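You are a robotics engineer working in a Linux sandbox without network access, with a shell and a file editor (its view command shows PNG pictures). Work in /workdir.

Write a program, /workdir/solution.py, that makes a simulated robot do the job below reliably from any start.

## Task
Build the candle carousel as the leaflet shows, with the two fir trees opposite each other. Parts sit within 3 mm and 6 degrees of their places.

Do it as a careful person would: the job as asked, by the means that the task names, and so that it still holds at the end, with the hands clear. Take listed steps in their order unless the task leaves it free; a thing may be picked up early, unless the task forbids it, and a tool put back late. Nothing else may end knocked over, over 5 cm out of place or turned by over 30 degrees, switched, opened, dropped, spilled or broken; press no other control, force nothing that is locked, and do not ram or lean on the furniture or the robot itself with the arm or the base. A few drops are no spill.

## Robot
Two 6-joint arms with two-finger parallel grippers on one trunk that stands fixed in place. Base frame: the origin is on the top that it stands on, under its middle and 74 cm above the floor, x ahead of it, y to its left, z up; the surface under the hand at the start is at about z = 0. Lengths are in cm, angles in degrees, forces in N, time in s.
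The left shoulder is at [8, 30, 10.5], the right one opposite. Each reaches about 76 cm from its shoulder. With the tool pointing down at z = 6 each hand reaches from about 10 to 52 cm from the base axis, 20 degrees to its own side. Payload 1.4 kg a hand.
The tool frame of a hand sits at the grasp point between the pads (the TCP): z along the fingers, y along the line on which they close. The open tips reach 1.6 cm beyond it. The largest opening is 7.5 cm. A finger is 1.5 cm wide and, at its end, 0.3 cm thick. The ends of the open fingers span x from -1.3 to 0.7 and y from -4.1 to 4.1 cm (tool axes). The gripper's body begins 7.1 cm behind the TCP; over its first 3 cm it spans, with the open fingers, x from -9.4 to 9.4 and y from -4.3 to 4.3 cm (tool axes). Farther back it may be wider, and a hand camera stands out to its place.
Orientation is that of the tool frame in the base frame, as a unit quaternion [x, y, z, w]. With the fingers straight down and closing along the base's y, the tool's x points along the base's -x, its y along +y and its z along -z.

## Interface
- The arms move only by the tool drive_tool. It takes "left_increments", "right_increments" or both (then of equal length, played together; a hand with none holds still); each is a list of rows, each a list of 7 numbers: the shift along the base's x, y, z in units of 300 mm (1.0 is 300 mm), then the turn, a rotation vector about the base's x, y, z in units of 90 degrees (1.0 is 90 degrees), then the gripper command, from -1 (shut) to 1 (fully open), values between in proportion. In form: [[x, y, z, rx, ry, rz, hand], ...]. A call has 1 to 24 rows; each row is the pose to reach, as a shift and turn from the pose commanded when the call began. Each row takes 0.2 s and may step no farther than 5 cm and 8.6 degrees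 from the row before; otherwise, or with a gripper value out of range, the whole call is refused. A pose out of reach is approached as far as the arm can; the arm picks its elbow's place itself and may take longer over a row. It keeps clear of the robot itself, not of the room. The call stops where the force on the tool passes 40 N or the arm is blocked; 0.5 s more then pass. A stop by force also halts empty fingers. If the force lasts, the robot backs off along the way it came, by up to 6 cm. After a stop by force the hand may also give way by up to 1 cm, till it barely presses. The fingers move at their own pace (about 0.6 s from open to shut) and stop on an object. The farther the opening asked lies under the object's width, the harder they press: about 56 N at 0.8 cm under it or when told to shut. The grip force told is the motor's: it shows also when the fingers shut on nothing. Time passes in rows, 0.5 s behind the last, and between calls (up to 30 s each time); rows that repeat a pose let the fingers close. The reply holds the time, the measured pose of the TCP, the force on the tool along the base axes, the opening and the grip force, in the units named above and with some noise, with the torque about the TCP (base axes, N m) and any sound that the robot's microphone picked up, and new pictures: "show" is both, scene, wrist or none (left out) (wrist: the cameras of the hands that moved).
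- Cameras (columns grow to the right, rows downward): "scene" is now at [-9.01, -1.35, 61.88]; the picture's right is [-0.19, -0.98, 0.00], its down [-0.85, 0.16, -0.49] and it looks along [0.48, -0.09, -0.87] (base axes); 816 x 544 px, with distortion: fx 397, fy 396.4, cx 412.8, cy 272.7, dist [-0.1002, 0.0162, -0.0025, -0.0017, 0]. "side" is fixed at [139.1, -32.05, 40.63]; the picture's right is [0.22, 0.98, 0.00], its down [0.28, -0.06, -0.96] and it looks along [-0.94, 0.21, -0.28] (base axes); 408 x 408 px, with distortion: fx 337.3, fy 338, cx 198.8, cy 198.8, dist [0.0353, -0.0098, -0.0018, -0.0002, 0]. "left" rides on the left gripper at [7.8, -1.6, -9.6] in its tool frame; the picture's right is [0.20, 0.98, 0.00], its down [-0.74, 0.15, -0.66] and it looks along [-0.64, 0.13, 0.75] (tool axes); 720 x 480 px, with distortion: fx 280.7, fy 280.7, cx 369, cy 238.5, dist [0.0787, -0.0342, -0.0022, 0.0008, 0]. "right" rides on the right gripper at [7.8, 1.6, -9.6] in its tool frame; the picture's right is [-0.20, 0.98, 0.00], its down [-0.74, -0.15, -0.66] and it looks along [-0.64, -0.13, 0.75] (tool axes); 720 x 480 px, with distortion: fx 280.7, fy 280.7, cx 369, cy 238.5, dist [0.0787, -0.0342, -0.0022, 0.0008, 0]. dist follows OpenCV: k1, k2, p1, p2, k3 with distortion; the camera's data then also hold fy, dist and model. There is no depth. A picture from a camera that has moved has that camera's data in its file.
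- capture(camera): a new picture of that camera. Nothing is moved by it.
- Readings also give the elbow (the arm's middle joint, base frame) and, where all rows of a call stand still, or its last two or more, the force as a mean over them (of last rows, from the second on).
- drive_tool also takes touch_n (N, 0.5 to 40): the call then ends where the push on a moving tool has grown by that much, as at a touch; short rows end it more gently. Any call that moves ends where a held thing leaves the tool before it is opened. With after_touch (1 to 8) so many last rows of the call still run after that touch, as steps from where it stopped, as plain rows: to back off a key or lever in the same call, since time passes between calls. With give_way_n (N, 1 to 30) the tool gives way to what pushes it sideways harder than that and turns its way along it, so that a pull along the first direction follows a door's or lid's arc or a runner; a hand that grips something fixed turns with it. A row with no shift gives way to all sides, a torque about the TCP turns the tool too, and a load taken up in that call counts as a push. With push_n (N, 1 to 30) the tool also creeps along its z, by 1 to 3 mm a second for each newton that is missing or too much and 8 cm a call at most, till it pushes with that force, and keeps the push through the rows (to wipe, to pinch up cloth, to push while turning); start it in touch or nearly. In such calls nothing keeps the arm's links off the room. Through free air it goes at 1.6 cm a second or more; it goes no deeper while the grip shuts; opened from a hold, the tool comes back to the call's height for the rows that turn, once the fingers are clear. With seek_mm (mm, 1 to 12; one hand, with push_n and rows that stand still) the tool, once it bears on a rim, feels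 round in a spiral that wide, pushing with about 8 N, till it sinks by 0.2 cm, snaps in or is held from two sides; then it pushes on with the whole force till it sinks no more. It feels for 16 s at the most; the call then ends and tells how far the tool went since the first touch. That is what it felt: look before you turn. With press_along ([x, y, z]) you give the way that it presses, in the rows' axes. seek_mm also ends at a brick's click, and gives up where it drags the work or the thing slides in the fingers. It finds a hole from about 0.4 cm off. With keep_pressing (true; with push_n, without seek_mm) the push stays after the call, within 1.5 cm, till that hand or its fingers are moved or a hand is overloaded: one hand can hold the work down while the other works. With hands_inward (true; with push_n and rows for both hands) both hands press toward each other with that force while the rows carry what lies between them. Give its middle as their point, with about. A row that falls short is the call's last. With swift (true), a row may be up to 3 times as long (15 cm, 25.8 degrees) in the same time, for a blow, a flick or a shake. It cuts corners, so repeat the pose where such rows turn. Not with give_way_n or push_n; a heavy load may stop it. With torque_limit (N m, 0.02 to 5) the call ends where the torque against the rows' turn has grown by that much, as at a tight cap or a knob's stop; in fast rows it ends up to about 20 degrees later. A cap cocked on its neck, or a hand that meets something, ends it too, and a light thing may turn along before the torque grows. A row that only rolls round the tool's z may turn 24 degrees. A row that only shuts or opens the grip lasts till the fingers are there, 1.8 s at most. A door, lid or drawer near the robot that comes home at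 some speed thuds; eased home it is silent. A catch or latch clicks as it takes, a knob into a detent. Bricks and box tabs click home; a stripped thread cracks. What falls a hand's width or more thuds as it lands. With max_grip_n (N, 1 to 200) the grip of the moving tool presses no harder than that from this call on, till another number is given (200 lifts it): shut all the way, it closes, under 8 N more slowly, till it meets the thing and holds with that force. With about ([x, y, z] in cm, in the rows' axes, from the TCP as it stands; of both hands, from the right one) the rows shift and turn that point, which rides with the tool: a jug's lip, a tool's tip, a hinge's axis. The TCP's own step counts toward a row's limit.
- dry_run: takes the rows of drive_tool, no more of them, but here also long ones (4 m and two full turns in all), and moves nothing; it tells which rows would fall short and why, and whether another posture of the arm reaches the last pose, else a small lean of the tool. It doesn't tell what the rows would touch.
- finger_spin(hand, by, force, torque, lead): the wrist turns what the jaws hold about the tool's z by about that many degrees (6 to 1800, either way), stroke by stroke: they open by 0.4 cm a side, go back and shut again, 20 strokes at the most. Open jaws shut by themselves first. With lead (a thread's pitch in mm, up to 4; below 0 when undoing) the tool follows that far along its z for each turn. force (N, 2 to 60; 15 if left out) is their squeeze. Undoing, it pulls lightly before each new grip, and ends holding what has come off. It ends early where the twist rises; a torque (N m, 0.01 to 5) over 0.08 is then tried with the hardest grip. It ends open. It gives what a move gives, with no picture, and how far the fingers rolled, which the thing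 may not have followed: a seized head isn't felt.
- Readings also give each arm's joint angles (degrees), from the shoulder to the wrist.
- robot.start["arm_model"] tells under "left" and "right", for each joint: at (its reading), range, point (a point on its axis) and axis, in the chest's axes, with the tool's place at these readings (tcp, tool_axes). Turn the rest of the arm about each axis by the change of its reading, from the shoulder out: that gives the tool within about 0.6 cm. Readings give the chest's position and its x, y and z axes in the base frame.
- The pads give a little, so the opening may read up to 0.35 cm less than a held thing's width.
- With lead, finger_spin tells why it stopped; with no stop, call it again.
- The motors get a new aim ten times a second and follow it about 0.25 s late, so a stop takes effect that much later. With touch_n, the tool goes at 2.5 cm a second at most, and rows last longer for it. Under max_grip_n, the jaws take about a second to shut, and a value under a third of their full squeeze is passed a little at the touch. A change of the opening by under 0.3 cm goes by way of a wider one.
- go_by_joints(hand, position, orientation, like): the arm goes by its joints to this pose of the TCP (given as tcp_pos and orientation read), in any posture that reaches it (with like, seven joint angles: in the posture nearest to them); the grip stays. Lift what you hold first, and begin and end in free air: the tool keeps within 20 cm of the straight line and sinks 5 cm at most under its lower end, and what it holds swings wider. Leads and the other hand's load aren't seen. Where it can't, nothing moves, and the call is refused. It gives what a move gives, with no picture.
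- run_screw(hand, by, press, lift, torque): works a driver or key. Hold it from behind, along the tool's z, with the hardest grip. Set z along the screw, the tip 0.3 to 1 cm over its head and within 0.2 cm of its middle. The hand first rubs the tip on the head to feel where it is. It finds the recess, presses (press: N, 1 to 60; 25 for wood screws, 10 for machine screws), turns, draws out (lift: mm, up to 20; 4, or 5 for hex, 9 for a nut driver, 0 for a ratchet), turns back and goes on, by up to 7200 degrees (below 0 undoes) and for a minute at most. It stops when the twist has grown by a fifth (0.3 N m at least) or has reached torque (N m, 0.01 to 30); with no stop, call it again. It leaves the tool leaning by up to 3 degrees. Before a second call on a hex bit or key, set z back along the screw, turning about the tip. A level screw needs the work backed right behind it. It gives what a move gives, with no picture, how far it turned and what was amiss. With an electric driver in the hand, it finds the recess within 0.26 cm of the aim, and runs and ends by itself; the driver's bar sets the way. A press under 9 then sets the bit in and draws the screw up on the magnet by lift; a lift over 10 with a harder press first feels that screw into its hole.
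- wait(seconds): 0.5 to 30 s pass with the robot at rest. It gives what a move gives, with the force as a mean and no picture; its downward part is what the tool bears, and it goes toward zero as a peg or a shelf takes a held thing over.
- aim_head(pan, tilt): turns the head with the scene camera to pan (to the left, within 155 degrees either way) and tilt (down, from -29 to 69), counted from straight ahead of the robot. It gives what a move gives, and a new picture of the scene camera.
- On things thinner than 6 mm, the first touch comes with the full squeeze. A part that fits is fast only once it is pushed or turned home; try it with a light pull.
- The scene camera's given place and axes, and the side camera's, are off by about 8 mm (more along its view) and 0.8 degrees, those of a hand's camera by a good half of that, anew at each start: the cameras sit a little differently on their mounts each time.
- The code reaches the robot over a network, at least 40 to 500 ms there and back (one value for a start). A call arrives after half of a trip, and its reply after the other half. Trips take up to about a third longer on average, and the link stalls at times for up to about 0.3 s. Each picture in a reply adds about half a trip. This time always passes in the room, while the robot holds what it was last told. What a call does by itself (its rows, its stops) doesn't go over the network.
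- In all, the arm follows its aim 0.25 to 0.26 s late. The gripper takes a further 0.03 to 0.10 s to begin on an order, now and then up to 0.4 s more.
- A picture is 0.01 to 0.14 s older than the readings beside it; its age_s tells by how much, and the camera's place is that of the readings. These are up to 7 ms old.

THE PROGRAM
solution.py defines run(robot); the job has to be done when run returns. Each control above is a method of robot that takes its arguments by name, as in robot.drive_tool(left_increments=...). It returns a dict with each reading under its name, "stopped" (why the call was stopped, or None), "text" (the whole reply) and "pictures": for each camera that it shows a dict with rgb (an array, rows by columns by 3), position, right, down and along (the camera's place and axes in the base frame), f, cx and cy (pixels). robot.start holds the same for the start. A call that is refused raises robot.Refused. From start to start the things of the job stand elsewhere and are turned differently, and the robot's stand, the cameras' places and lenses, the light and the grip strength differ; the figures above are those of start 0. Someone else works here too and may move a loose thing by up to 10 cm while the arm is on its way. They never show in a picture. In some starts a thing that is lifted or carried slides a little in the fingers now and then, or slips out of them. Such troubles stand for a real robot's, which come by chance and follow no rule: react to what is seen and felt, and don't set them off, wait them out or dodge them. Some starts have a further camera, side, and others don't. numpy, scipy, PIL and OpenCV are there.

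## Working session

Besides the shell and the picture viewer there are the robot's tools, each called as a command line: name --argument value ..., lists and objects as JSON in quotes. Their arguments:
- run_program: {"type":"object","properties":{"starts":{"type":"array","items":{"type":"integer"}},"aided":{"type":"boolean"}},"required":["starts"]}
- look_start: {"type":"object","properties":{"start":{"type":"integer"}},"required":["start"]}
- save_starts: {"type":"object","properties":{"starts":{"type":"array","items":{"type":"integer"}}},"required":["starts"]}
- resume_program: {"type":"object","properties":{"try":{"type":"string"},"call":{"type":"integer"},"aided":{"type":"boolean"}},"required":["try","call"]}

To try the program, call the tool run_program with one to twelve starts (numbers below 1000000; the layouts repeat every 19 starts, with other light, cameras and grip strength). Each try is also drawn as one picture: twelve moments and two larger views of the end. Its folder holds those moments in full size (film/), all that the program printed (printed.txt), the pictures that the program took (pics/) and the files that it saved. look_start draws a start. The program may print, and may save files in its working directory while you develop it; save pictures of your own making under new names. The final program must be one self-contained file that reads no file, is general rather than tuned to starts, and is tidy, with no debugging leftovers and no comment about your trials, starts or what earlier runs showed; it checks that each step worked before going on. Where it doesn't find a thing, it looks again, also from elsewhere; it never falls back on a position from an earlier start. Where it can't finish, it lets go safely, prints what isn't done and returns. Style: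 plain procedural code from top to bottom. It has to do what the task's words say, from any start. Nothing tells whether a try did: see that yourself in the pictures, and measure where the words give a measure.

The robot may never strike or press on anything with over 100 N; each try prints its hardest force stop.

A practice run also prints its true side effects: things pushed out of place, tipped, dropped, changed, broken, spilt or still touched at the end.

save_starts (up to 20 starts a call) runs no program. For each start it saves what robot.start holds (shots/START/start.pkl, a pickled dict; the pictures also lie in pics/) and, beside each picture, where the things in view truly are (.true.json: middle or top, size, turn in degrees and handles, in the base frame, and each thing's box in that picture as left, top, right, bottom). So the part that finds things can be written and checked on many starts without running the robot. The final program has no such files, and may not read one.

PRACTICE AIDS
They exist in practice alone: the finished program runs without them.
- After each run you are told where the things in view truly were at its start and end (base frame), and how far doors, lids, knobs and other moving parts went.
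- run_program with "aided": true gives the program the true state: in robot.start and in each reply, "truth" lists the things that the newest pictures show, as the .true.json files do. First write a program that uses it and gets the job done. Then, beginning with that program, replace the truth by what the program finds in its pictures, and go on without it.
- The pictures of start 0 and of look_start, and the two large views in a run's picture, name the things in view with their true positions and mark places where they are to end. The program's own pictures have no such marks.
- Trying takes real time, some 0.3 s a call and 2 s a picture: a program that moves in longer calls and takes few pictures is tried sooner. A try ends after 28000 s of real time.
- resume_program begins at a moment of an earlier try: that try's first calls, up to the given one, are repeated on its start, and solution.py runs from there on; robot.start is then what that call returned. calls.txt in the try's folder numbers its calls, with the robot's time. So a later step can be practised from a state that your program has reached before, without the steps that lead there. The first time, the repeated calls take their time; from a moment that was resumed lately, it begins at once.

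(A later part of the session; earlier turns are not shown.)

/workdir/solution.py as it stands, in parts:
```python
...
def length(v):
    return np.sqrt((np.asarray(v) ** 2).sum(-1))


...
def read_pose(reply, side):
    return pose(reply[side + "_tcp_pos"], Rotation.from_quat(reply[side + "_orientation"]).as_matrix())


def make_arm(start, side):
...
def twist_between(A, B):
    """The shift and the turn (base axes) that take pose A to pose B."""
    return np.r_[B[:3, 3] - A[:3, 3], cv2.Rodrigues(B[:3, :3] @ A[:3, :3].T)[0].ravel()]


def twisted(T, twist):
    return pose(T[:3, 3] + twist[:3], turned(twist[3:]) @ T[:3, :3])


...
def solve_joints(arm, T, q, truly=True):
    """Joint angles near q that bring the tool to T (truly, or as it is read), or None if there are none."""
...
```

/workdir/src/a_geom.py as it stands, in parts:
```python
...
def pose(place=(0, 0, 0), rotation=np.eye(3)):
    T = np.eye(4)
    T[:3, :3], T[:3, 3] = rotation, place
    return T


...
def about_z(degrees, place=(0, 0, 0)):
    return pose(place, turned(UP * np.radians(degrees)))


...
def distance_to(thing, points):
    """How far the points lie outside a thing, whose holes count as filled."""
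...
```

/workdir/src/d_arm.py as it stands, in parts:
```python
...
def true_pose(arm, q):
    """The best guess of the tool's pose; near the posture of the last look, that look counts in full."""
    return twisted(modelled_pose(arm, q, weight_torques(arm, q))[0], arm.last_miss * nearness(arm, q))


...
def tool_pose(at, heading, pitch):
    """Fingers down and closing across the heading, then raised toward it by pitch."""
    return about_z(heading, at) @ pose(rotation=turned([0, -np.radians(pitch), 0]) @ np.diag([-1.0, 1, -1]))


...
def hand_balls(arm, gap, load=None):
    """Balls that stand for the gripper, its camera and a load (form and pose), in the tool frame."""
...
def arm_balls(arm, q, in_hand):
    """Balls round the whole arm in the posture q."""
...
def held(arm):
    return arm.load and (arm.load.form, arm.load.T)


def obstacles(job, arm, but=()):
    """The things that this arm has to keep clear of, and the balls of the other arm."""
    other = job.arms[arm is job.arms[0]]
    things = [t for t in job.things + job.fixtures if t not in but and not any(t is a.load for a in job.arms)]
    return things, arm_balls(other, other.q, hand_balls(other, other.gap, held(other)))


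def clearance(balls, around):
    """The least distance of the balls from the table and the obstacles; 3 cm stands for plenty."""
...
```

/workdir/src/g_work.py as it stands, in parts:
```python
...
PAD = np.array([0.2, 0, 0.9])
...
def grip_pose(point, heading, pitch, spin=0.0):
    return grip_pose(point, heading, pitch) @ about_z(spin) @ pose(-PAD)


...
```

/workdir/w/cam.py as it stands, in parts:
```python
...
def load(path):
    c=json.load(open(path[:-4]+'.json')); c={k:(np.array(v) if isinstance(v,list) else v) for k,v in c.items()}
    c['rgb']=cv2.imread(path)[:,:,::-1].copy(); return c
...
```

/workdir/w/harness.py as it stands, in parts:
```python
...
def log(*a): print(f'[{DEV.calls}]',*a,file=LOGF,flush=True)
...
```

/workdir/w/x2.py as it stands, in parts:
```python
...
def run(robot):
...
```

```bash
cd /workdir && cat src/d_arm.py
```

```text
# ---------------------------------------------------------------- an arm and its errors

JOINTS = [0, 1, 3, 4, 5, 6]
OPEN = 7.5
STRAIGHT_ELBOW = 18

# What may be amiss: joint zeros (degrees), sag under load (degrees per N m), the arm's stand (cm), the tool (cm, degrees).
ERROR_SIZES = np.array([2.0] * 6 + [0.4] * 4 + [0.8, 0.8, 0.3] + [0.12] * 3 + [0.4] * 3)
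LEFT_OVER = np.r_[[0.08] * 3, np.radians([0.15] * 3)]


class Trouble(Exception):
    """A step that did not work."""


def read_pose(reply, side):
    return pose(reply[side + "_tcp_pos"], Rotation.from_quat(reply[side + "_orientation"]).as_matrix())


def make_arm(start, side):
    model, chest = start["arm_model"][side], pose(start["chest position"], np.array(start["chest axes"]).T)
    read = read_pose(start, side)
    arm = Record(
        side=side, zero=np.array(model["at"])[JOINTS], limits=np.array(model["range"])[JOINTS],
        points=apply(chest, np.array(model["point"])[JOINTS]), axes=unit(np.array(model["axis"])[JOINTS]) @ chest[:3, :3].T,
        tool=chest @ pose(model["tcp"], Rotation.from_matrix(np.array(model["tool_axes"]).T).as_matrix()),
        errors=np.zeros(len(ERROR_SIZES)), doubt=np.eye(len(ERROR_SIZES)), sightings=[], last_miss=np.zeros(6),
        command=read, lag=np.zeros(6), opening=OPEN, load=None, hand=node(side + " hand", PALM, None, read))
    arm.camera = node(side + " camera", None, arm.hand, inverse(read) @ camera_pose(start["pictures"][side]))
    arm.fingers = [node(side + " finger", finger_form(sign), arm.hand) for sign in (1, -1)]
    arm.q = arm.home = arm.seen_at = arm.zero
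    return arm


def twist_between(A, B):
    """The shift and the turn (base axes) that take pose A to pose B."""
    return np.r_[B[:3, 3] - A[:3, 3], cv2.Rodrigues(B[:3, :3] @ A[:3, :3].T)[0].ravel()]


def twisted(T, twist):
    return pose(T[:3, 3] + twist[:3], turned(twist[3:]) @ T[:3, :3])


def chain(arm, q):
    """For these joint angles: the tool's pose, a point on each joint's axis, and the axes."""
    T, points, axes = np.eye(4), [], []
    for point, axis, angle in zip(arm.points, arm.axes, np.radians(q - arm.zero)):
        points.append(T[:3, :3] @ point + T[:3, 3])
        axes.append(T[:3, :3] @ axis)
        R = turned(axis * angle)
        T = T @ pose(point - R @ point, R)
    return T @ arm.tool, np.array(points), np.array(axes)


def jacobian(T, points, axes):
    return np.radians(np.c_[np.cross(axes, T[:3, 3] - points), axes].T)


def weight_torques(arm, q):
    """Roughly the torque (N m) that the arm's own weight puts on its four middle joints."""
    T, points, axes = chain(arm, q)
    centres = np.array([points[1:3].mean(0), points[2:4].mean(0), points[4], points[5], T[:3, 3] - 10 * T[:3, 2]])
    levers = np.einsum("jkx,jx->jk", np.cross(centres - points[1:5, None], -UP), axes[1:5])
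    return np.triu(np.ones((4, 5))) * levers @ [1.3, 1.0, 0.45, 0.4, 0.7] * 0.0981


def modelled_pose(arm, q, torques):
    """Where the tool is by the errors learnt so far, and how that changes with each of them."""
    e = arm.errors * ERROR_SIZES
    T, points, axes = chain(arm, q + e[:6] + np.r_[0, e[6:10] * torques, 0])
    J, R = jacobian(T, points, axes), T[:3, :3]
    T = pose(e[10:13]) @ T @ pose(e[13:16], turned(np.radians(e[16:])))
    return T, np.c_[J, J[:, 1:5] * torques, np.eye(6)[:, :3], np.kron(np.diag([1, np.radians(1)]), R)] * ERROR_SIZES


def nearness(arm, q):
    return np.exp(-0.5 * (length(q - arm.seen_at) / 25) ** 2)


def true_pose(arm, q):
    """The best guess of the tool's pose; near the posture of the last look, that look counts in full."""
    return twisted(modelled_pose(arm, q, weight_torques(arm, q))[0], arm.last_miss * nearness(arm, q))


def learn_errors(arm, measuring_doubt):
    """Take the hand's node, just set by a picture, as a sighting and fit the arm's errors to all sightings."""
    arm.sightings.append((arm.q, weight_torques(arm, arm.q), arm.hand.T.copy(),
                          np.linalg.inv(measuring_doubt + np.diag(LEFT_OVER ** 2))))
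    for _ in range(2):
        H, g = np.eye(len(arm.errors)), -arm.errors
        for q, torques, seen, weight in arm.sightings:
            T, X = modelled_pose(arm, q, torques)
            miss = twist_between(T, seen)
            weight = weight / (1 + (miss @ weight @ miss) / 30 * (len(arm.sightings) > 4))
            H, g = H + X.T @ weight @ X, g + X.T @ weight @ miss
        arm.doubt = np.linalg.inv(H)
        arm.errors = arm.errors + arm.doubt @ g
    arm.seen_at = arm.q
    arm.last_miss = twist_between(modelled_pose(arm, arm.q, weight_torques(arm, arm.q))[0], arm.hand.T)


def hand_freedom(arm, slack=1.0):
    """How far the hand may be from where it is thought to be."""
    X = modelled_pose(arm, arm.q, weight_torques(arm, arm.q))[1]
    local = np.kron(np.eye(2), arm.hand.T[:3, :3].T)
    free = freedom(arm.hand, 1, 1)
    free.basis = slack * np.linalg.cholesky(local @ (X @ arm.doubt @ X.T + np.diag(2 * LEFT_OVER) ** 2) @ local.T)
    return free


def solve_joints(arm, T, q, truly=True):
    """Joint angles near q that bring the tool to T (truly, or as it is read), or None if there are none."""
    scale = np.array([1, 1, 1, 20, 20, 20])
    low, high = (arm.limits + truly * np.array([2, -2])).T
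    low[2] = STRAIGHT_ELBOW if truly else low[2]
    for _ in range(40):
        links = chain(arm, q)
        miss = twist_between(true_pose(arm, q) if truly else links[0], T) * scale
        if length(miss) < 0.003:
            return q
        J = jacobian(*links) * scale[:, None]
        step = J.T @ np.linalg.solve(J @ J.T + 1e-4 * np.eye(6), miss)
        q, before = np.clip(q + step * min(1, 20 / np.abs(step).max()), low, high), q
        if length(q - before) < 1e-3:
            break
    return None


def joints_for(arm, T):
    """The arm's everyday posture for the true tool pose T, or None."""
    q = arm.home.copy()
    q[0] += wrap(bearing(T[:3, 3] - arm.points[0]) - bearing(arm.tool[:3, 3] - arm.points[0])) * arm.axes[0, 2]
    q[3] -= 30
    return solve_joints(arm, T, q)


def tool_pose(at, heading, pitch):
    """Fingers down and closing across the heading, then raised toward it by pitch."""
    return about_z(heading, at) @ pose(rotation=turned([0, -np.radians(pitch), 0]) @ np.diag([-1.0, 1, -1]))


def take_reading(job, reply):
    job.reply = reply
    for arm in job.arms:
        rough = np.array(reply[arm.side + "_joint angles"])[JOINTS]
        exact = solve_joints(arm, read_pose(reply, arm.side), rough, truly=False)
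        arm.q = rough if exact is None else exact
        arm.gap = reply[arm.side + "_finger_gap"]
        arm.hand.T = true_pose(arm, arm.q)
        for finger, sign in zip(arm.fingers, (1, -1)):
            finger.T = pose((0, sign * arm.gap / 2, 0))


# ---------------------------------------------------------------- keeping clear

def moved_balls(T, balls):
    return np.c_[apply(T, balls[:, :3]), balls[:, 3]]


def hand_balls(arm, gap, load=None):
    """Balls that stand for the gripper, its camera and a load (form and pose), in the tool frame."""
    lens = arm.camera.T[:3, 3] * [0, 1, 0] + [8.5, 0, -10.45]
    finger = FINGER_BALLS + [0, gap / 2, 0, 0]
    parts = [finger, finger * [1, -1, 1, 1], PALM_BALLS, row_of_balls((-2, 0, -11.5), lens, 0.8), [[*lens, 1.6]]]
    if load:
        points = apply(load[1], outline(load[0], np.array([100.0, 100, 5]), 0.9)[0])
        parts.append(np.c_[points, np.zeros(len(points))])
    return np.vstack(parts)


def arm_balls(arm, q, in_hand):
    """Balls round the whole arm in the posture q."""
    e = arm.errors * ERROR_SIZES
    _, points, axes = chain(arm, q + e[:6])
    _, shoulder, elbow, wrist, yoke, _ = points + e[10:13]
    forearm = elbow + 6 * unit(np.cross(wrist - elbow, axes[2]))
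    motor = yoke + axes[4] * np.sign((yoke - wrist) @ axes[4]) * 4
    return np.vstack([moved_balls(true_pose(arm, q), in_hand), row_of_balls(shoulder, elbow, 3.6), row_of_balls(elbow, forearm, 4.2),
                      row_of_balls(forearm, wrist, 3.5), [[*motor, 4.2]]])


def held(arm):
    return arm.load and (arm.load.form, arm.load.T)


def obstacles(job, arm, but=()):
    """The things that this arm has to keep clear of, and the balls of the other arm."""
    other = job.arms[arm is job.arms[0]]
    things = [t for t in job.things + job.fixtures if t not in but and not any(t is a.load for a in job.arms)]
    return things, arm_balls(other, other.q, hand_balls(other, other.gap, held(other)))


def clearance(balls, around):
    """The least distance of the balls from the table and the obstacles; 3 cm stands for plenty."""
    things, others = around
    least = min(3.0, (balls[:, 2] - balls[:, 3]).min())
    for thing in things:
        p = apply(inverse(world(thing)), balls[:, :3])
        close = length(p - np.clip(p, thing.form.low, thing.form.high)) - balls[:, 3] < max(least, 0)
        if close.any():
            least = min(least, (distance_to(thing, balls[close, :3]) - balls[close, 3]).min())
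    return min(least, (cdist(balls[:, :3], others[:, :3]) - balls[:, 3:] - others[:, 3]).min() - 1.5)


def joint_line(corners, step):
    return [corners[0]] + [q for a, b in zip(corners, corners[1:])
                           for q in np.linspace(a, b, 1 + int(np.ceil(np.abs(b - a).max() / step)))[1:]]


def plan_path(job, arm, goal, gap):
    """Corners of a way through the joints to the goal: straight, or else raised or bent aside."""
    around, in_hand, start = obstacles(job, arm), hand_balls(arm, max(gap, arm.gap), held(arm)), arm.q
    room = lambda q: clearance(arm_balls(arm, q, in_hand), around)
    ends = [(start, room(start) - 0.15), (goal, room(goal) - 0.15)]
    margin = 1.5 if len(arm.sightings) > 3 else 2.9
    rise, rng = np.array([0, -1.0, 0, 0, 0, 0]), np.random.default_rng(0)
    ways = [[start + a * rise, goal + b * rise] for a in (0, 4, 8, 14, 22) for b in (0, 4, 8, 14, 22)]
    ways += [[start + rng.uniform(0, 20) * rise, (start + goal) / 2 + rng.normal(size=6) * [12, 20, 20, 15, 10, 10] + 10 * rise,
              goal + rng.uniform(0, 20) * rise] for _ in range(150)]
    for way in sorted(ways, key=lambda way: length(np.diff([start, *way, goal], axis=0)).sum()):
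        line = joint_line([start, *way, goal], 1.5)
        if all(((q > arm.limits[:, 0]) & (q < arm.limits[:, 1])).all() for q in way) and all(
                room(q) >= min([margin] + [gap + 0.08 * length(q - end) for end, gap in ends]) for q in line[4::8] + line[1:-1]):
            return [start, *way, goal]
    raise Trouble(f"no clear way for the {arm.side} arm")


# ---------------------------------------------------------------- moving

def play(job, arm, poses, **options):
    """Send the tool through these poses, given as they are read. Tells why it stopped short, if it did."""
    for first in range(0, len(poses), 24):
        part = poses[first:first + 24]
        grip = 2 * arm.opening / OPEN - 1
        rows = [[*map(float, twist_between(arm.command, T) / np.repeat([30, np.pi / 2], 3)), float(grip)] for T in part]
        reply = job.robot.drive_tool(**{arm.side + "_increments": rows}, show="none", **options)
        take_reading(job, reply)
        arm.command = part[-1]
        if reply["stopped"] or "out of reach" in reply["text"]:
            arm.command, arm.lag = read_pose(reply, arm.side), np.zeros(6)
            return reply["stopped"] or "out of reach"
    return None


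def pose_line(A, B, step):
    twist = twist_between(A, B)
    count = int(np.ceil(max(length(twist[:3]) / step, length(twist[3:]) / np.radians(min(7, 4 * step)), 1e-9)))
    return [twisted(A, twist * k / count) for k in range(1, count + 1)]


def travel(job, arm, T, opening=None):
    """Take the hand to the true pose T by a clear way."""
    goal = joints_for(arm, T)
    if goal is None:
        raise Trouble(f"out of the {arm.side} arm's reach")
    arm.opening = arm.opening if opening is None else opening
    poses = []
    for q in joint_line(plan_path(job, arm, goal, arm.opening), 2.5)[1:]:
        poses += pose_line((poses or [arm.command])[-1], chain(arm, q)[0], 3.5)
    arm.lag = np.zeros(6)
    stop = play(job, arm, poses + poses[-1:])
    if stop:
        raise Trouble(f"the {arm.side} arm was stopped: {stop}")


def aim_for(arm, T):
    """The pose that will be read when the tool is truly at T."""
    q = solve_joints(arm, T, arm.q)
    if q is None:
        raise Trouble(f"out of the {arm.side} arm's reach")
    return chain(arm, q)[0]


def slide(job, arm, T, step=0.8, **options):
    """Move the hand in a straight line to the true pose T, allowing for how far it has been trailing."""
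    poses = pose_line(arm.command, twisted(aim_for(arm, T), arm.lag), step)
    return play(job, arm, poses + poses[-1:], **options)


def settle(job, arm, T, within=0.04, step=0.8, tries=4):
    """Bring the hand to T through free air, and correct till its readings say that it is there."""
    for _ in range(tries):
        stop = slide(job, arm, T, step)
        if stop:
            raise Trouble(f"the {arm.side} arm was stopped: {stop}")
        miss = twist_between(arm.hand.T, T)
        if length(miss[:3]) < within and length(miss[3:]) < 0.15 * within:
            break
        arm.lag = np.clip(arm.lag + 0.8 * miss, -np.repeat([0.8, 0.04], 3), np.repeat([0.8, 0.04], 3))


def set_fingers(job, arm, opening, **options):
    arm.opening = opening
    play(job, arm, [arm.command] * 3, **options)
```

```bash
cd /workdir && cat src/g_work.py w/harness.py w/x2.py w/util.py w/dev2.py w/t14.py
```

```text
# ---------------------------------------------------------------- planning a grip and a view

# The point of the pads that is put on a part's grip point.
PAD = np.array([0.2, 0, 0.9])


def grip(at, width, pitches, force=25, lift=2.0, spread=0.8):
    """Where a part is gripped, its width there, the hand's pitches, and how far it is lifted to come free."""
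    return Record(at=np.array(at, float), width=width, pitches=pitches, force=force, lift=lift, opening=width + 2 * spread)


GRIPS = dict(
    turntable=grip((0, 0, 7.5), 1.5, (55, 60), force=35, lift=3.0),
    tree=grip((0, 0, 1.45), 2.44, (48, 43, 53), spread=0.6),
    snowman=grip((0, 0, 1.45), 2.38, (48, 43, 53), spread=0.6),
    toadstool=grip((0, 0, 1.45), 2.5, (48, 43, 53), spread=0.6),
    candle=grip((0, 0, 3.8), 1.4, (35, 25, 45)),
    pillar=grip((0, 0, 7.5), 1.5, (30, 40, 50)),
    crossbar=grip((0, 0, 1.0), 2.4, (45, 50), force=35, spread=0.7),
    hub=grip((0, 0, 3.55), 1.58, (35, 45), force=35),
    vane=grip((1.8, 0, 1.95), 1.16, (30, 35, 40, 45, 50), spread=0.6, lift=1.5),
)
NOT_ROUND = ("crossbar", "vane")


def grip_pose(point, heading, pitch, spin=0.0):
    return grip_pose(point, heading, pitch) @ about_z(spin) @ pose(-PAD)


def other(job, arm):
    return job.arms[arm is job.arms[0]]


def raised(T, height):
    return pose(UP * height) @ T


def backed(T, distance):
    return T @ pose((0, 0, -distance))


def heading_to(arm, point):
    return bearing(point - arm.points[0])


def headings(arm, part, T):
    """The headings from which the arm might grip the part when that is at T, the most natural first."""
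    straight = heading_to(arm, T[:3, 3])
    if part.name in NOT_ROUND:
        return [straight + wrap(bearing(T[:3, 0]) - straight, 180)]
    return straight + np.array([0, 12, -12, 24, -24, 36, -36])


def room_at(arm, poses, in_hand, around):
    """The arm's least clearance in these tool poses; far below zero if one is out of reach."""
    least = 3.0
    for T in poses:
        q = joints_for(arm, T)
        if q is None:
            return -9.0
        least = min(least, clearance(arm_balls(arm, q, in_hand), around))
    return least


def without_other_arm(job, arm, but):
    return obstacles(job, arm, but)[0], np.array([[0, 0, -99.0, 0]])


def best_of(options):
    """Of (room, plan) pairs in order of preference: the first that has about as much room as matters."""
    options = list(options)
    return max(((min(room, 1.0) - 0.02 * rank, plan) for rank, (room, plan) in enumerate(options)), key=lambda o: o[0])


def plan_carry(job, part, seat):
    """Choose the arm, the pitch, and the headings for taking the part and for setting it at its seat."""
    how, W, S = GRIPS[part.name], world(part), seat_pose(seat)
    plans = []
    for arm in sorted(job.arms, key=lambda arm: length(W[:3, 3] - arm.points[0])):
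        around, in_hand = without_other_arm(job, arm, [part]), hand_balls(arm, how.opening)
        for pitch in how.pitches:
            def room(T, heading, rise):
                G = grip_pose(apply(T, how.at), heading, pitch)
                return room_at(arm, [G, backed(G, 3.5), raised(G, rise)], in_hand, around)
            take = best_of((room(W, heading, how.lift), heading) for heading in headings(arm, part, W))
            put = best_of((room(S, heading, seat.depth + 1.5), heading) for heading in headings(arm, part, S))
            plans.append((min(take[0], 0.5) + put[0] + 3 * min(take[0], put[0], 0.2) - 0.02 * len(plans),
                          Record(arm=arm, pitch=pitch, take=take[1], put=put[1], room=(take[0], put[0]))))
    return max(plans, key=lambda plan: plan[0])[1]


def seen_share(view_from, points, hiding):
    sight = points - view_from
    return np.mean(cast(hiding, view_from, unit(sight))[0] > length(sight) - 0.3)


def watch(job, arm, spot, worker, poses):
    """Bring this hand's camera where it sees the spot from the side while the worker's hand is in those poses."""
    things, busy = obstacles(job, arm)[0], hand_balls(worker, worker.gap + 1.5, held(worker))
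    around = things, np.vstack([arm_balls(worker, q, busy) for q in [worker.q] + [joints_for(worker, T) for T in poses] if q is not None])
    ghost = node("ghost", PALM, None, poses[0])
    hiding = things + [ghost] + [node("ghost", f.form, ghost, f.T) for f in worker.fingers]
    first_sight = unit((spot - apply(poses[0], worker.camera.T[:3, 3])) * [1, 1, 0])
    in_hand = hand_balls(arm, OPEN)

    def merit(T):
        C = T @ arm.camera.T
        sight, local = spot - C[:3, 3], apply(inverse(C), spot)
        aside = unit(np.cross(sight, UP))
        points = spot + np.array([aside * a + UP * b - unit(sight) * 1.5 for a in (-1, 0, 1) for b in (-0.6, 0.2, 1)])
        own = [node("own", f.form, None, T @ pose((0, sign * OPEN / 2, 0))) for f, sign in zip(arm.fingers, (1, -1))]
        framed = local[2] > 0 and abs(local[0]) < 0.6 * local[2] and -0.6 * local[2] < local[1] < 0.1 * local[2]
        return framed * (2 * seen_share(C[:3, 3], points, hiding + own) + abs(aside @ first_sight)) - length(sight) / 30

    options = [(merit(arm.hand.T) + 0.15, arm.hand.T)]
    for turn in (0, 15, -15, 30, -30, 45, -45):
        for distance in (17, 21, 26, 32):
            for height in (2, 5, 9):
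                heading = heading_to(arm, spot) + turn
                T = tool_pose((0, 0, 0), heading, 66 - np.degrees(np.arctan2(height, distance)))
                T[:3, 3] = spot + about_z(heading)[:3, :3] @ [-distance, 0, height] - apply(T, arm.camera.T[:3, 3])
                options.append((merit(T), T))
    for _, T in sorted(options, key=lambda option: -option[0]):
        if room_at(arm, [T], in_hand, around) > 1.5:
            if T is not arm.hand.T or arm.opening < OPEN:
                travel(job, arm, T, OPEN)
            return
    raise Trouble(f"no place for the {arm.side} hand to watch from")


def go(job, arm, T, opening=None):
    """Travel to T; if the other arm is in the way, that goes home first."""
    try:
        q = joints_for(arm, T)
        if q is not None and clearance(arm_balls(arm, q, hand_balls(arm, OPEN)), ([], obstacles(job, arm)[1])) < 0.1:
            raise Trouble("the other arm is in the way")
        travel(job, arm, T, opening)
    except Trouble:
        idle = other(job, arm)
        travel(job, idle, true_pose(idle, idle.home))
        travel(job, arm, T, opening)


# ---------------------------------------------------------------- taking a part and setting it in

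def seat_on(carrier, at, depth, turn=0.0):
    """A place for a part's origin on its carrier, and how far it slides in to get there."""
    return Record(carrier=carrier, T=about_z(turn, at), depth=depth)


def seat_pose(seat):
    return world(seat.carrier) @ seat.T


def on_the_mat(part, shift=0.2):
    return freedom(part, (shift, shift, 0), (0, 0, 3 * (part.name in NOT_ROUND + ("base", "turntable", "hub"))))


def in_the_hand(arm, shift, turn):
    return freedom(arm.load, (shift, shift / 4, shift), (turn / 3, turn, turn / 3), inverse(arm.load.T))


def play_of(carrier):
    """How a part that is in place may have moved: the base slides, the turntable and the hub turn and lean."""
    if carrier is None:
        return []
    if carrier.name == "base":
        return [freedom(carrier, (0.05, 0.05, 0), (0, 0, 0.2))]
    return [freedom(carrier, 0.02, (0.6, 0.6, 4), pose((0, 0, 1)))] + play_of(carrier.parent)


def take(job, part, plan):
    arm, how = plan.arm, GRIPS[part.name]

    def grasp():
        heading = headings(arm, part, world(part))[0] if part.name in NOT_ROUND else plan.take
        return grip_pose(apply(world(part), getattr(plan,'at',how.at)), heading + getattr(plan,'skew',0), plan.pitch, getattr(plan,'spin',0))

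    go(job, arm, backed(grasp(), 3.5), how.opening)
    look(job, [arm], [on_the_mat(part)], tag='pre')
    settle(job, arm, grasp(), within=0.1, tries=2)
    for _ in range(3):
        look(job, [arm], [on_the_mat(part, 0.1)], tag='at')
        miss = twist_between(arm.hand.T, grasp())[:3] @ arm.hand.T[:3, :3]
        if abs(miss[1]) < 0.07 and length(miss) < 0.15:
            break
        settle(job, arm, grasp(), within=0.06, tries=3)
    state(job, arm, grasp(), 'grasp')
    set_fingers(job, arm, 0, max_grip_n=how.force)
    state(job, arm, grasp(), 'shut')
    attach(part, arm.hand)
    part.T[1, 3] -= apply(part.T, getattr(plan,'at',how.at))[1]
    arm.load = part
    slide(job, arm, raised(arm.hand.T, how.lift + 0.4))
    T0 = part.T.copy()
    edges = look(job, [arm], [in_the_hand(arm, 0.2, 3)], tag='lifted')
    log('in hand', deg(twist_between(T0, part.T)), support(edges, part), 'gap', arm.gap, truth_of(part.name))


def set_in(job, plan, seat):
    arm, part, watcher = plan.arm, plan.arm.load, other(job, plan.arm)

    def aim(height):
        """The hand's pose that holds the part this high over its seat."""
        S = seat_pose(seat) @ pose((0, 0, height))
        if part.name in NOT_ROUND:
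            return S @ inverse(part.T)
        toward = inverse(part.T)[:3, 1]
        return S @ about_z(plan.put + 90 - bearing(S[:3, 0]) - bearing(toward)) @ inverse(part.T)

    def miss():
        M = inverse(seat_pose(seat)) @ world(part)
        return M[:3, 3], lean(M)

    mouth = apply(seat_pose(seat), (0, 0, seat.depth))
    watch(job, watcher, mouth, arm, [aim(seat.depth), aim(0), aim(seat.depth + 1.5), backed(aim(0), 3.5)])
    go(job, arm, aim(seat.depth + 1.5))
    for k in range(5):
        T0 = part.T.copy()
        edges = look(job, [arm, watcher], [in_the_hand(arm, *((0.25, 4) if k == 0 else (0.08, 1)))] + play_of(seat.carrier), tag='over')
        off, tilt = miss()
        log('over', off, round(tilt, 1), 'in hand', deg(twist_between(T0, part.T)), np.round(support(edges, part), 2))
        if k and length(off[:2]) < 0.06 and tilt < 1:
            break
        settle(job, arm, aim(seat.depth + 0.3), within=0.05, tries=3)
    for height in np.arange(seat.depth - 0.4, -2.5, -0.4):
        slide(job, arm, aim(height))
        state(job, arm, aim(height), f'down {height:.2f}')
        if miss()[0][2] - height > 0.75: break
    look(job, [arm, watcher], [in_the_hand(arm, 0.15, 2)] + play_of(seat.carrier), tag='in')
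    log('in', miss(), truth_of(part.name))
    slide(job, arm, aim(miss()[0][2] - 0.1))
    set_fingers(job, arm, GRIPS[part.name].opening)
    arm.load = None
    attach(part, seat.carrier)
    slide(job, arm, backed(arm.hand.T, 3.5))
    edges = look(job, [arm, watcher], [freedom(part, 0.15, 2)] + play_of(seat.carrier), tag='out')
    log('out', miss(), np.round(support(edges, part), 2), truth_of(part.name), truth_of('base'), truth_of('turntable'))


def turn_by(job, arm, part, at, width, angle):
    """Grip a part that turns on its upright axis, swing the hand round with it and let go."""
    point = apply(world(part), (0, 0, at))
    straight, around = heading_to(arm, point), without_other_arm(job, arm, [part])
    in_hand = hand_balls(arm, width + 2)
    _, (first, pitch) = best_of(
        (room_at(arm, [T for a in (0, angle / 2, angle) for G in [grip_pose(point, straight + shift + a - angle / 2, pitch)]
                       for T in (G, backed(G, 3))], in_hand, around), (straight + shift - angle / 2, pitch))
        for pitch in (35, 45, 55) for shift in (0, 15, -15))
    go(job, arm, backed(grip_pose(point, first, pitch), 3), width + 2)
    look(job, [arm], play_of(part), tag='turn')
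    point = apply(world(part), (0, 0, at))
    settle(job, arm, grip_pose(point, first, pitch), within=0.08, tries=3)
    set_fingers(job, arm, 0, max_grip_n=15)
    state(job, arm, grip_pose(point, first, pitch), 'turn shut')
    swing = [twisted(aim_for(arm, grip_pose(point, first + a, pitch)), arm.lag) for a in np.linspace(0, angle, 2 + int(abs(angle) / 4))[1:]]
    play(job, arm, swing + swing[-1:] * 2)
    state(job, arm, grip_pose(point, first + angle, pitch), 'turned')
    part.T = part.T @ about_z(angle)
    set_fingers(job, arm, width + 2)
    slide(job, arm, backed(arm.hand.T, 3))
    T0 = part.T.copy()
    look(job, [arm], play_of(part), reach=15, tag='turned')
    log('turned', angle, deg(twist_between(T0, part.T)), truth_of('turntable'), truth_of('base'))

exec(open('/workdir/w/util.py').read())
LOGF=open('log.txt','a');DEV=Record(calls=0,looks=0,truth=None,last=None)
def log(*a): print(f'[{DEV.calls}]',*a,file=LOGF,flush=True)
class Spy:
    def __init__(s,r): s._r=r;s.start=r.start;s.Refused=r.Refused
    def __getattr__(s,n):
        f=getattr(s._r,n)
        def g(**k):
            r=f(**k);DEV.calls+=1;DEV.last=r
            if r.get('truth'): DEV.truth=r['truth']
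            if r.get('stopped'): log('STOPPED',n,r['stopped'])
            return r
        return g
def truth_of(name):
    return [(t['centre'],t['yaw'],t['tilt'],t['foot_top_z']) for t in DEV.truth or [] if name in t['name']]
def deg(t): return t*np.repeat([1,57.3],3)
_look=look
def look(job,arms,*a,tag='',**k):
    before=[x.hand.T.copy() for x in arms];E=_look(job,arms,*a,**k)
    for x,B,e in zip(arms,before,E):
        draw(e.view,E,f'v{DEV.calls:03d}{x.side[0]}.jpg',box=(0,0,720,360),flip=True)
        log('look',tag,x.side,'found',int(e.found.sum()),'of',int(e.weight.sum()),'moved',deg(twist_between(B,x.hand.T)),'rest',deg(x.last_miss))
    return E
def state(job,arm,T,tag=''):
    r=job.reply;log(tag,arm.side,'miss',deg(twist_between(T,arm.hand.T)),'F',r[arm.side+'_contact_force'],r.get(arm.side+'_mean force',''),'gap',arm.gap,r[arm.side+'_grasp_force'])
def checkpoint(job,name):
    r=job.robot;job.robot=None;rep=job.reply;job.reply=None;pickle.dump((job,DEV.calls),open(f'ck_{name}.pkl','wb'));job.robot=r;job.reply=rep;log('CHECKPOINT',name)
def restore(robot,path):
    job,DEV.calls=pickle.load(open('/workdir/runs/'+path,'rb'));job.robot=robot
    for t in job.things: t.form=FORMS.get(t.name,t.form)
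    if 'left_tcp_pos' in robot.start: take_reading(job,robot.start)
    return job
def warm_up(job):
    L,R=job.arms
    for arm in job.arms: log('camera',find_camera(arm,view_of(job.robot.start['pictures'][arm.side],arm.camera)))
    for arm,poses in((R,[((36,-20,15),22,20),((33,-16,14),45,45),((44,-18,13),10,35)]),(L,[((40,14,15),-35,25),((30,10,17),-50,45),((26,18,14),-35,20)])):
        for p in poses: travel(job,arm,tool_pose(*p));look(job,[arm],tag='warm')
def carry(job,part,seat,**kw):
    plan=plan_carry(job,part,seat);plan.__dict__.update(kw);log('PLAN',part.name,plan.arm.side,plan.pitch,round(plan.take),round(plan.put),np.round(plan.room,2))
    take(job,part,plan);set_in(job,plan,seat)
def run(robot):
    st=int(os.getcwd().split('start')[-1])
    robot=Spy(robot);job=dev_job(robot);L,R=job.arms;warm_up(job)
    tt,=named(job,'turntable');base,=named(job,'base');hub,=named(job,'hub')
    if st in(1,2): carry(job,tt,seat_on(base,(0,0,2.41),1.68));checkpoint(job,'tt')
    if st==1:
        figs=[named(job,'toadstool')[0],named(job,'tree')[1],named(job,'snowman')[0],named(job,'tree')[0]]
        near=heading_to(L,place(base))+180
        k0=int(np.argmin([abs(wrap(bearing(world(tt)[:2,:2]@p)-near)) for p in PEGS]))
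        for k,f in enumerate(figs):
            p=PEGS[(k0+k)%4];a=wrap(near-bearing(world(tt)[:2,:2]@p))
            if abs(a)>25: turn_by(job,L,tt,15,.62,a)
            carry(job,f,seat_on(tt,(*p,DISC_TOP),.72));checkpoint(job,f'f{k}')
    if st==2:
        for c,k in zip(named(job,'pillar'),(1,0)): carry(job,c,seat_on(base,(*SOCKETS[k],2.55),1.2));checkpoint(job,f'p{k}')
        carry(job,named(job,'crossbar')[0],seat_on(base,(0,0,15.25),4.26));checkpoint(job,'x')
        carry(job,hub,seat_on(tt,(0,0,15.6),1.5));checkpoint(job,'h')
    if st==3:
        for c,k in zip(named(job,'candle')[::-1],(2,1,3,0)): carry(job,c,seat_on(base,(*CUPS[k],2.5),1.3));checkpoint(job,f'c{k}')
    if st==5:
        V=named(job,'vane');hs=lambda k:seat_on(hub,(*circle(2.25,[60*k])[0],1.6),.94,60*k)
        carry(job,V[3],hs(2),arm=R,pitch=35);checkpoint(job,'v0')
        carry(job,V[4],hs(1),arm=R,pitch=40);checkpoint(job,'v1')
import json,pickle,glob,os,time,sys
np.set_printoptions(suppress=True,linewidth=170,precision=2)
def loadpic(path):
    c=json.load(open(path[:-4]+'.json')); c['rgb']=cv2.imread(path)[:,:,::-1].copy(); return c
def draw(view,all_edges,path=None,sc=2,box=None,flip=False):
    a=cv2.resize((255*(np.clip(view.rgb[:,:,::-1],0,255)/255)**.8).astype(np.uint8),None,fx=sc,fy=sc,interpolation=cv2.INTER_CUBIC)
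    for e in all_edges:
        if e.view is not view or not len(e.owner): continue
        px=(project(view,edge_points(e))+.5)*sc-.5; f=getattr(e,'found',e.weight)/e.weight
        for p,w in zip(px,f): cv2.circle(a,tuple(np.rint(p*8).astype(int)),6,(0,255,255) if w>.4 else (255,0,255),-1,cv2.LINE_AA,3)
    if box: a=a[box[1]*sc:box[3]*sc,box[0]*sc:box[2]*sc]
    if flip: a=a[::-1,::-1]
    if path: cv2.imwrite(path,a)
    return a
def tile(ims,cols,path):
    H=max(a.shape[0] for a in ims);W=max(a.shape[1] for a in ims)
    o=np.zeros(((len(ims)+cols-1)//cols*H,cols*W,3),np.uint8)
    for i,a in enumerate(ims): o[i//cols*H:i//cols*H+a.shape[0],i%cols*W:i%cols*W+a.shape[1]]=a
    cv2.imwrite(path,o)
def true_layout():
    N=[];add=lambda n,x,y,z=.7,a=135:N.append(node(n,FORMS[n],None,about_z(a,(x,y,z))))
    add('mat',43.1,-7.75);add('base',41,-9.9);add('turntable',23.3,-2.8);add('stand',23.3,-2.8)
    add('tree',35.4,7.1);add('tree',31.5,11);add('snowman',27.6,14.8);add('toadstool',23.7,18.7)
    for x,y in[(40.7,12.4),(36.8,16.3),(32.9,20.2),(29,24)]: add('candle',x,y);add('candle_ring',x,y)
    for x,y in[(15.6,2.8),(11.3,7.1)]: add('pillar',x,y,.9);add('pillar_ring',x,y)
    add('crossbar',24.4,8.8);add('hub',59.04,-7.4)
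    for cx,cy in((70.75,-17.6),(60.52,-27.87)):
        for k in(-1,0,1): add('vane',cx+4.95*k,cy-4.95*k,1.1,-135)
        add('rack',cx,cy,.7,-135)
    return N
def dev_job(robot,start=None):
    start=start or robot.start
    job=Record(robot=robot,things=true_layout(),fixtures=[node('post',shape(lathe(BLACK,[(0,0),(6,0),(6,12),(3,12),(3,70),(0,70)])))],arms=[make_arm(start,s) for s in('left','right')])
    take_reading(job,start);return job
def named(job,n): return [t for t in job.things if t.name==n]
import json,pickle,glob,os,time,sys
for f in sorted(glob.glob('/workdir/src/*.py')): exec(compile(open(f).read(),f,'exec'))
exec(open('/workdir/w/util.py').read())
exec(open('dev2.py').read())
s=pickle.load(open('../shots/1/start.pkl','rb'));job=dev_job(None,s);L,R=job.arms
tt,=named(job,'turntable');base,=named(job,'base')
def show(part,seat):
    t=time.time();p=plan_carry(job,part,seat);print(part.name,place(part)[:2],p.arm.side,p.pitch,round(p.take),round(p.put),np.round(p.room,2),round(time.time()-t,1));attach(part,seat.carrier,seat_pose(seat))
show(tt,seat_on(base,(0,0,2.41),1.68))
for k,f in enumerate([named(job,'toadstool')[0],named(job,'tree')[1],named(job,'snowman')[0],named(job,'tree')[0]]):
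    tt.T=about_z(-45-90*k,(0,0,2.41));show(f,seat_on(tt,(*PEGS[k],DISC_TOP),.72))
for c,k in zip(named(job,'candle')[::-1],(2,1,3,0)): show(c,seat_on(base,(*CUPS[k],2.5),1.3))
for c,k in zip(named(job,'pillar'),(1,0)): show(c,seat_on(base,(*SOCKETS[k],2.55),1.2))
show(named(job,'crossbar')[0],seat_on(base,(0,0,15.25),4.26))
hub,=named(job,'hub');show(hub,seat_on(tt,(0,0,15.6),1.5))
for k,v in enumerate(named(job,'vane')[3:]+named(job,'vane')[:3]):
    attach(hub,tt,about_z(210-60*k,place(hub)));show(v,seat_on(hub,(*circle(2.25,[60*k])[0],1.6),.94,60*k))
```

```bash
cd /workdir && export OMP_NUM_THREADS=1 && python3 - <<'E'
p='src/g_work.py';s=open(p).read()
s=s.replace("    return grip_pose(point, heading, pitch) @ about_z(spin) @ pose(-PAD)","    return tool_pose(point, heading, pitch) @ about_z(spin) @ pose(-PAD)")
open(p,'w').write(s)
E
cd w && time python3 t14.py; nproc; free -g; python3 -c "
import pickle;s=pickle.load(open('../shots/1/start.pkl','rb'));print({k:(v if k not in('pictures','truth','arm_model') else '..') for k,v in s.items()})"
```

```text
turntable [23.3 -2.8] right 55 58 30 [1. 1.] 0.8
toadstool [23.7 18.7] left 48 -33 -49 [0.74 0.74] 1.2
tree [31.5 11. ] left 48 -37 -49 [0.74 0.74] 1.4
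snowman [27.6 14.8] left 48 -35 -49 [0.74 0.74] 1.3
tree [35.4  7.1] left 48 -38 -49 [0.74 0.74] 1.2
candle [29. 24.] left 35 -15 -55 [1.   0.96] 1.3
candle [32.9 20.2] right 35 62 20 [1. 1.] 1.3
candle [36.8 16.3] left 35 -24 -43 [1. 1.] 1.0
candle [40.7 12.4] left 35 -27 -55 [1. 1.] 1.1
pillar [15.6  2.8] right 30 74 45 [1.  0.9] 1.2
pillar [11.3  7.1] left 30 -77 -49 [1. 1.] 1.1
crossbar [24.4  8.8] left 50 -45 -45 [0.3 1. ] 0.1
hub [59.04 -7.4 ] right 35 59 30 [0.9 1. ] 0.8
vane [ 55.57 -22.92] right 50 45 30 [0.27 0.87] 0.3
vane [ 60.52 -27.87] right 50 45 30 [0.27 0.87] 0.3
vane [ 65.47 -32.82] right 50 45 30 [0.27 0.87] 0.3
vane [ 65.8  -12.65] right 50 45 30 [0.27 0.87] 0.3
vane [ 70.75 -17.6 ] right 50 45 30 [0.27 0.87] 0.3
vane [ 75.7  -22.55] right 35 45 30 [-9.    0.82] 0.3
1
               total        used        free      shared  buff/cache   available
Mem:               3           0           3           0           0           3
Swap:              0           0           0
{'stopped': None, 'text': 'time_s: 0.0\nleft_tcp_pos: [39.27, 29.71, 11.52]\nleft_orientation: [-0.001, 1.0, -0.002, -0.015]\nleft_contact_force: [-0.7, -0.6, -0.5]\nleft_moment: [0.01, -0.02, -0.05]\nleft_finger_gap: 7.52\nleft_grasp_force: 0.1\nleft_joint angles: [0.4, 25.1, 0.0, 76.4, 80.2, 89.8, 0.4]\nleft_elbow: [19.1, 30.06, 34.61]\nright_tcp_pos: [39.73, -29.91, 12.03]\nright_orientation: [-0.002, 1.0, -0.003, -0.016]\nright_contact_force: [-0.4, 0.3, -0.4]\nright_moment: [0.01, 0.0, 0.0]\nright_finger_gap: 7.5\nright_grasp_force: 0.0\nright_joint angles: [0.4, 26.3, 0.0, 73.5, 82.0, 90.4, 0.1]\nright_elbow: [19.73, -29.78, 34.0]\nchest position: [0.0, -0.01, 10.49]\nchest axes: [[1.0, 0.0, 0.0], [0.0, 1.0, 0.0], [0.0, 0.0, 1.0]]\nhead pan, tilt: [0.8, 54.9]', 'time_s': 0.0, 'left_tcp_pos':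 [39.27, 29.71, 11.52], 'left_orientation': [-0.001, 1.0, -0.002, -0.015], 'left_contact_force': [-0.7, -0.6, -0.5], 'left_moment': [0.01, -0.02, -0.05], 'left_finger_gap': 7.52, 'left_grasp_force': 0.1, 'left_joint angles': [0.4, 25.1, 0.0, 76.4, 80.2, 89.8, 0.4], 'left_elbow': [19.1, 30.06, 34.61], 'right_tcp_pos': [39.73, -29.91, 12.03], 'right_orientation': [-0.002, 1.0, -0.003, -0.016], 'right_contact_force': [-0.4, 0.3, -0.4], 'right_moment': [0.01, 0.0, 0.0], 'right_finger_gap': 7.5, 'right_grasp_force': 0.0, 'right_joint angles': [0.4, 26.3, 0.0, 73.5, 82.0, 90.4, 0.1], 'right_elbow': [19.73, -29.78, 34.0], 'chest position': [0.0, -0.01, 10.49], 'chest axes': [[1.0, 0.0, 0.0], [0.0, 1.0, 0.0], [0.0, 0.0, 1.0]], 'head pan, tilt': [0.8, 54.9], 'pictures': '..', 'arm_model': '..'}
real	0m16.435s
user	0m15.765s
sys	0m0.151s
```

View /workdir/start0/pics/000_scene.png

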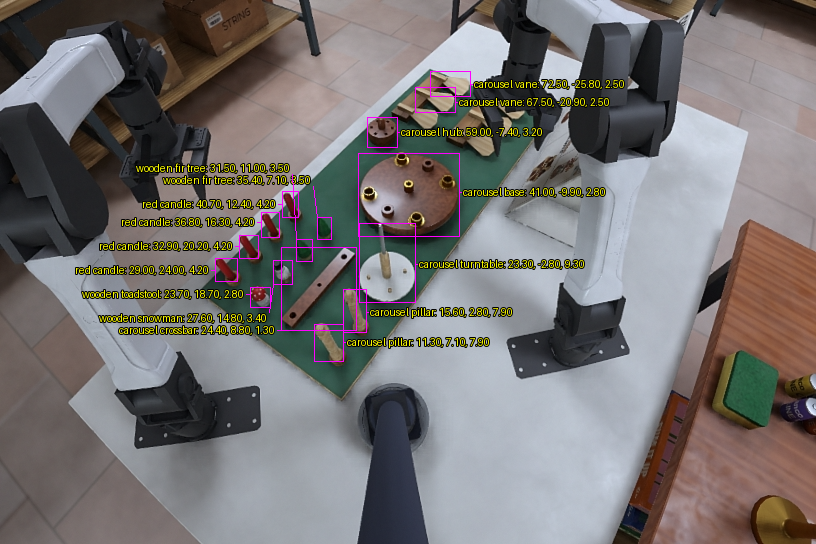

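```bash
cd /workdir && export OMP_NUM_THREADS=1 && cat > w/fake.py <<'E'
# smoke test: ideal arms, pictures are blank so every fit stays where it is.  usage: python3 w/fake.py START
import sys,os,pickle,time,numpy as np
st=int(sys.argv[1]);d=f'/tmp/fake_start{st}';os.makedirs(d,exist_ok=True);os.chdir(d)
for f in os.listdir('.'): os.remove(f)
G={};exec(compile(open('/workdir/solution.py').read(),'solution.py','exec'),G);globals().update({k:v for k,v in G.items() if not k.startswith('__')})
import __main__;__main__.Record=G['Record'];G['Record'].__module__='__main__'
class Fake:
    class Refused(Exception): pass
    def __init__(s):
        s.start=pickle.load(open('/workdir/shots/1/start.pkl','rb'));s.r=dict(s.start);s.rows=0;s.calls=0;s.pics=0
        s.arm={k:make_arm(s.start,k) for k in('left','right')};s.cmd={k:read_pose(s.start,k) for k in s.arm}
    def drive_tool(s,**k):
        s.calls+=1;n=0
        for side,a in s.arm.items():
            rows=k.get(side+'_increments')
            if not rows: continue
            assert 1<=len(rows)<=24;P=s.cmd[side];n=len(rows)
            for r in rows:
                T=twisted(s.cmd[side],np.array(r[:6])*np.repeat([30,np.pi/2],3));t=twist_between(P,T);P=T
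                assert length(t[:3])<=5 and np.degrees(length(t[3:]))<=8.6 and -1<=r[6]<=1,(t,r)
                q=solve_joints(a,T,a.q,truly=False);assert q is not None;a.q=q
            s.cmd[side]=T;s.r[side+'_tcp_pos']=list(T[:3,3]);s.r[side+'_orientation']=list(Rotation.from_matrix(T[:3,:3]).as_quat())
            s.r[side+'_joint angles']=list(np.insert(a.q,2,0));s.r[side+'_finger_gap']=max((r[6]+1)*3.75,1.3)
        s.rows+=n;s.r['text']='';return dict(s.r)
    def capture(s,camera):
        s.pics+=1;p=dict(s.start['pictures'][camera]);p['rgb']=p['rgb']*0+100;return dict(s.r,pictures={camera:p})
    def wait(s,seconds): return dict(s.r)
r=Fake();t=time.time()
try: G['run'](r)
finally: print('calls',r.calls,'rows',r.rows,'pics',r.pics,'cpu',round(time.time()-t))
E
python3 - <<'E'
p='/workdir/w/x2.py';s=open(p).read()
s=s.replace("def run(robot):","def run_(robot):");open(p,'w').write(s)
open('/workdir/w/harness.py','a').write('''def run(robot):
    import traceback
    try: run_(robot)
    except Exception as e: log('CRASH',traceback.format_exc()[-1500:]);print('CRASH',repr(e)[:200])
''')
E
./mk w/x2.py; for s in 1 2 3 5; do python3 w/fake.py $s; grep -A25 CRASH /tmp/fake_start$s/log.txt; done
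```

```text
CRASH Trouble('no clear way for the left arm')
calls 91 rows 745 pics 43 cpu 45
[134] CRASH Traceback (most recent call last):
  File "solution.py", line 1034, in go
    travel(job, arm, T, opening)
    ~~~~~~^^^^^^^^^^^^^^^^^^^^^^
  File "solution.py", line 821, in travel
    for q in joint_line(plan_path(job, arm, goal, arm.opening), 2.5)[1:]:
                        ~~~~~~~~~^^^^^^^^^^^^^^^^^^^^^^^^^^^^^
  File "solution.py", line 788, in plan_path
    raise Trouble(f"no clear way for the {arm.side} arm")
Trouble: no clear way for the left arm

During handling of the above exception, another exception occurred:

Traceback (most recent call last):
  File "solution.py", line 1202, in run
    try: run_(robot)
         ~~~~^^^^^^^
  File "solution.py", line 1219, in run_
    carry(job,f,seat_on(tt,(*p,DISC_TOP),.72));checkpoint(job,f'f{k}')
    ~~~~~^^^^^^^^^^^^^^^^^^^^^^^^^^^^^^^^^^^^^
  File "solution.py", line 1206, in carry
    take(job,part,plan);set_in(job,plan,seat)
    ~~~~^^^^^^^^^^^^^^^
  File "solution.py", line 1076, in take
    go(job, arm, backed(grasp(), 3.5), how.opening)
    ~~^^^^^^^^^^^^^^^^^^^^^^^^^^^^^^^^^^^^^^^^^^^^^
CRASH Trouble('no clear way for the right arm')
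calls 31 rows 253 pics 17 cpu 20
[48] CRASH m, T, opening)
    ~~~~~~^^^^^^^^^^^^^^^^^^^^^^
  File "solution.py", line 821, in travel
    for q in joint_line(plan_path(job, arm, goal, arm.opening), 2.5)[1:]:
                        ~~~~~~~~~^^^^^^^^^^^^^^^^^^^^^^^^^^^^^
  File "solution.py", line 788, in plan_path
    raise Trouble(f"no clear way for the {arm.side} arm")
Trouble: no clear way for the right arm

During handling of the above exception, another exception occurred:

Traceback (most recent call last):
  File "solution.py", line 1202, in run
    try: run_(robot)
         ~~~~^^^^^^^
  File "solution.py", line 1221, in run_
    for c,k in zip(named(job,'pillar'),(1,0)): carry(job,c,seat_on(base,(*SOCKETS[k],2.55),1.2));checkpoint(job,f'p{k}')
                                               ~~~~~^^^^^^^^^^^^^^^^^^^^^^^^^^^^^^^^^^^^^^^^^^^^
  File "solution.py", line 1206, in carry
    take(job,part,plan);set_in(job,plan,seat)
    ~~~~^^^^^^^^^^^^^^^
  File "solution.py", line 1076, in take
    go(job, arm, backed(grasp(), 3.5), how.opening)
    ~~^^^^^^^^^^^^^^^^^^^^^^^^^^^^^^^^^^^^^^^^^^^^^
  File "solution.py", line 1038, in go
    travel(job, arm, T, opening)
calls 89 rows 590 pics 50 cpu 25
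CRASH Trouble("out of the right arm's reach")
calls 13 rows 152 pics 9 cpu 5
[22] CRASH Traceback (most recent call last):
  File "solution.py", line 1034, in go
    travel(job, arm, T, opening)
    ~~~~~~^^^^^^^^^^^^^^^^^^^^^^
  File "solution.py", line 818, in travel
    raise Trouble(f"out of the {arm.side} arm's reach")
Trouble: out of the right arm's reach

During handling of the above exception, another exception occurred:

Traceback (most recent call last):
  File "solution.py", line 1202, in run
    try: run_(robot)
         ~~~~^^^^^^^
  File "solution.py", line 1228, in run_
    carry(job,V[3],hs(2),arm=R,pitch=35);checkpoint(job,'v0')
    ~~~~~^^^^^^^^^^^^^^^^^^^^^^^^^^^^^^^
  File "solution.py", line 1206, in carry
    take(job,part,plan);set_in(job,plan,seat)
                        ~~~~~~^^^^^^^^^^^^^^^
  File "solution.py", line 1114, in set_in
    go(job, arm, aim(seat.depth + 1.5))
    ~~^^^^^^^^^^^^^^^^^^^^^^^^^^^^^^^^^
  File "solution.py", line 1038, in go
    travel(job, arm, T, opening)
    ~~~~~~^^^^^^^^^^^^^^^^^^^^^^
```

```bash
cd /workdir && export OMP_NUM_THREADS=1 && cat >> w/harness.py <<'E'
_plan_path=plan_path
def plan_path(job,arm,goal,gap):
    try: return _plan_path(job,arm,goal,gap)
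    except Trouble:
        around,in_hand=obstacles(job,arm),hand_balls(arm,max(gap,arm.gap),held(arm))
        for q in(arm.q,goal):
            B=arm_balls(arm,q,in_hand);T=true_pose(arm,q)
            log('NOPATH',arm.side,q.round(),T[:3,3],[(t.name,round(c,2)) for t in around[0] for c in[(distance_to(t,B[:,:3])-B[:,3]).min()] if c<2],'other',round(clearance(B,([],around[1])),2))
        raise
E
./mk w/x2.py; for s in 1 2; do python3 w/fake.py $s; grep -E "NOPATH|PLAN" /tmp/fake_start$s/log.txt; done
```

```text
CRASH Trouble('no clear way for the left arm')
calls 91 rows 745 pics 43 cpu 53
[12] PLAN turntable right 55 58 30 [1. 1.]
[46] PLAN toadstool left 48 -33 -50 [0.74 0.74]
[89] PLAN tree left 48 -37 -49 [0.74 0.74]
[132] PLAN snowman left 48 -35 -49 [0.74 0.74]
[132] NOPATH left [ 39.  39.  45.  67.  55. -45.] [41.17 -7.29 18.59] [('turntable', np.float64(1.84))] other 3.0
[132] NOPATH left [ 35. -44. 159.  17.  90.   0.] [25.03 16.6   5.24] [('snowman', np.float64(1.57))] other 3.0
[134] NOPATH left [ 39.  39.  45.  67.  55. -45.] [41.17 -7.29 18.59] [('turntable', np.float64(1.84))] other 3.0
[134] NOPATH left [ 35. -44. 159.  17.  90.   0.] [25.03 16.6   5.24] [('snowman', np.float64(1.57))] other 3.0
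CRASH Trouble('no clear way for the right arm')
calls 31 rows 253 pics 17 cpu 24
[12] PLAN turntable right 55 58 30 [1. 1.]
[46] PLAN pillar right 30 74 21 [1. 1.]
[46] NOPATH right [ 30. -14. 136.   3.  90.   0.] [ 37.97 -11.64  10.88] [('turntable', np.float64(1.73))] other 3.0
[46] NOPATH right [ 74.  -7. 114.  43.  90.   0.] [15.03  0.85 12.31] [('pillar', np.float64(0.81))] other 3.0
[48] NOPATH right [ 30. -14. 136.   3.  90.   0.] [ 37.97 -11.64  10.88] [('turntable', np.float64(1.73))] other 3.0
[48] NOPATH right [ 74.  -7. 114.  43.  90.   0.] [15.03  0.85 12.31] [('pillar', np.float64(0.81))] other 3.0
```

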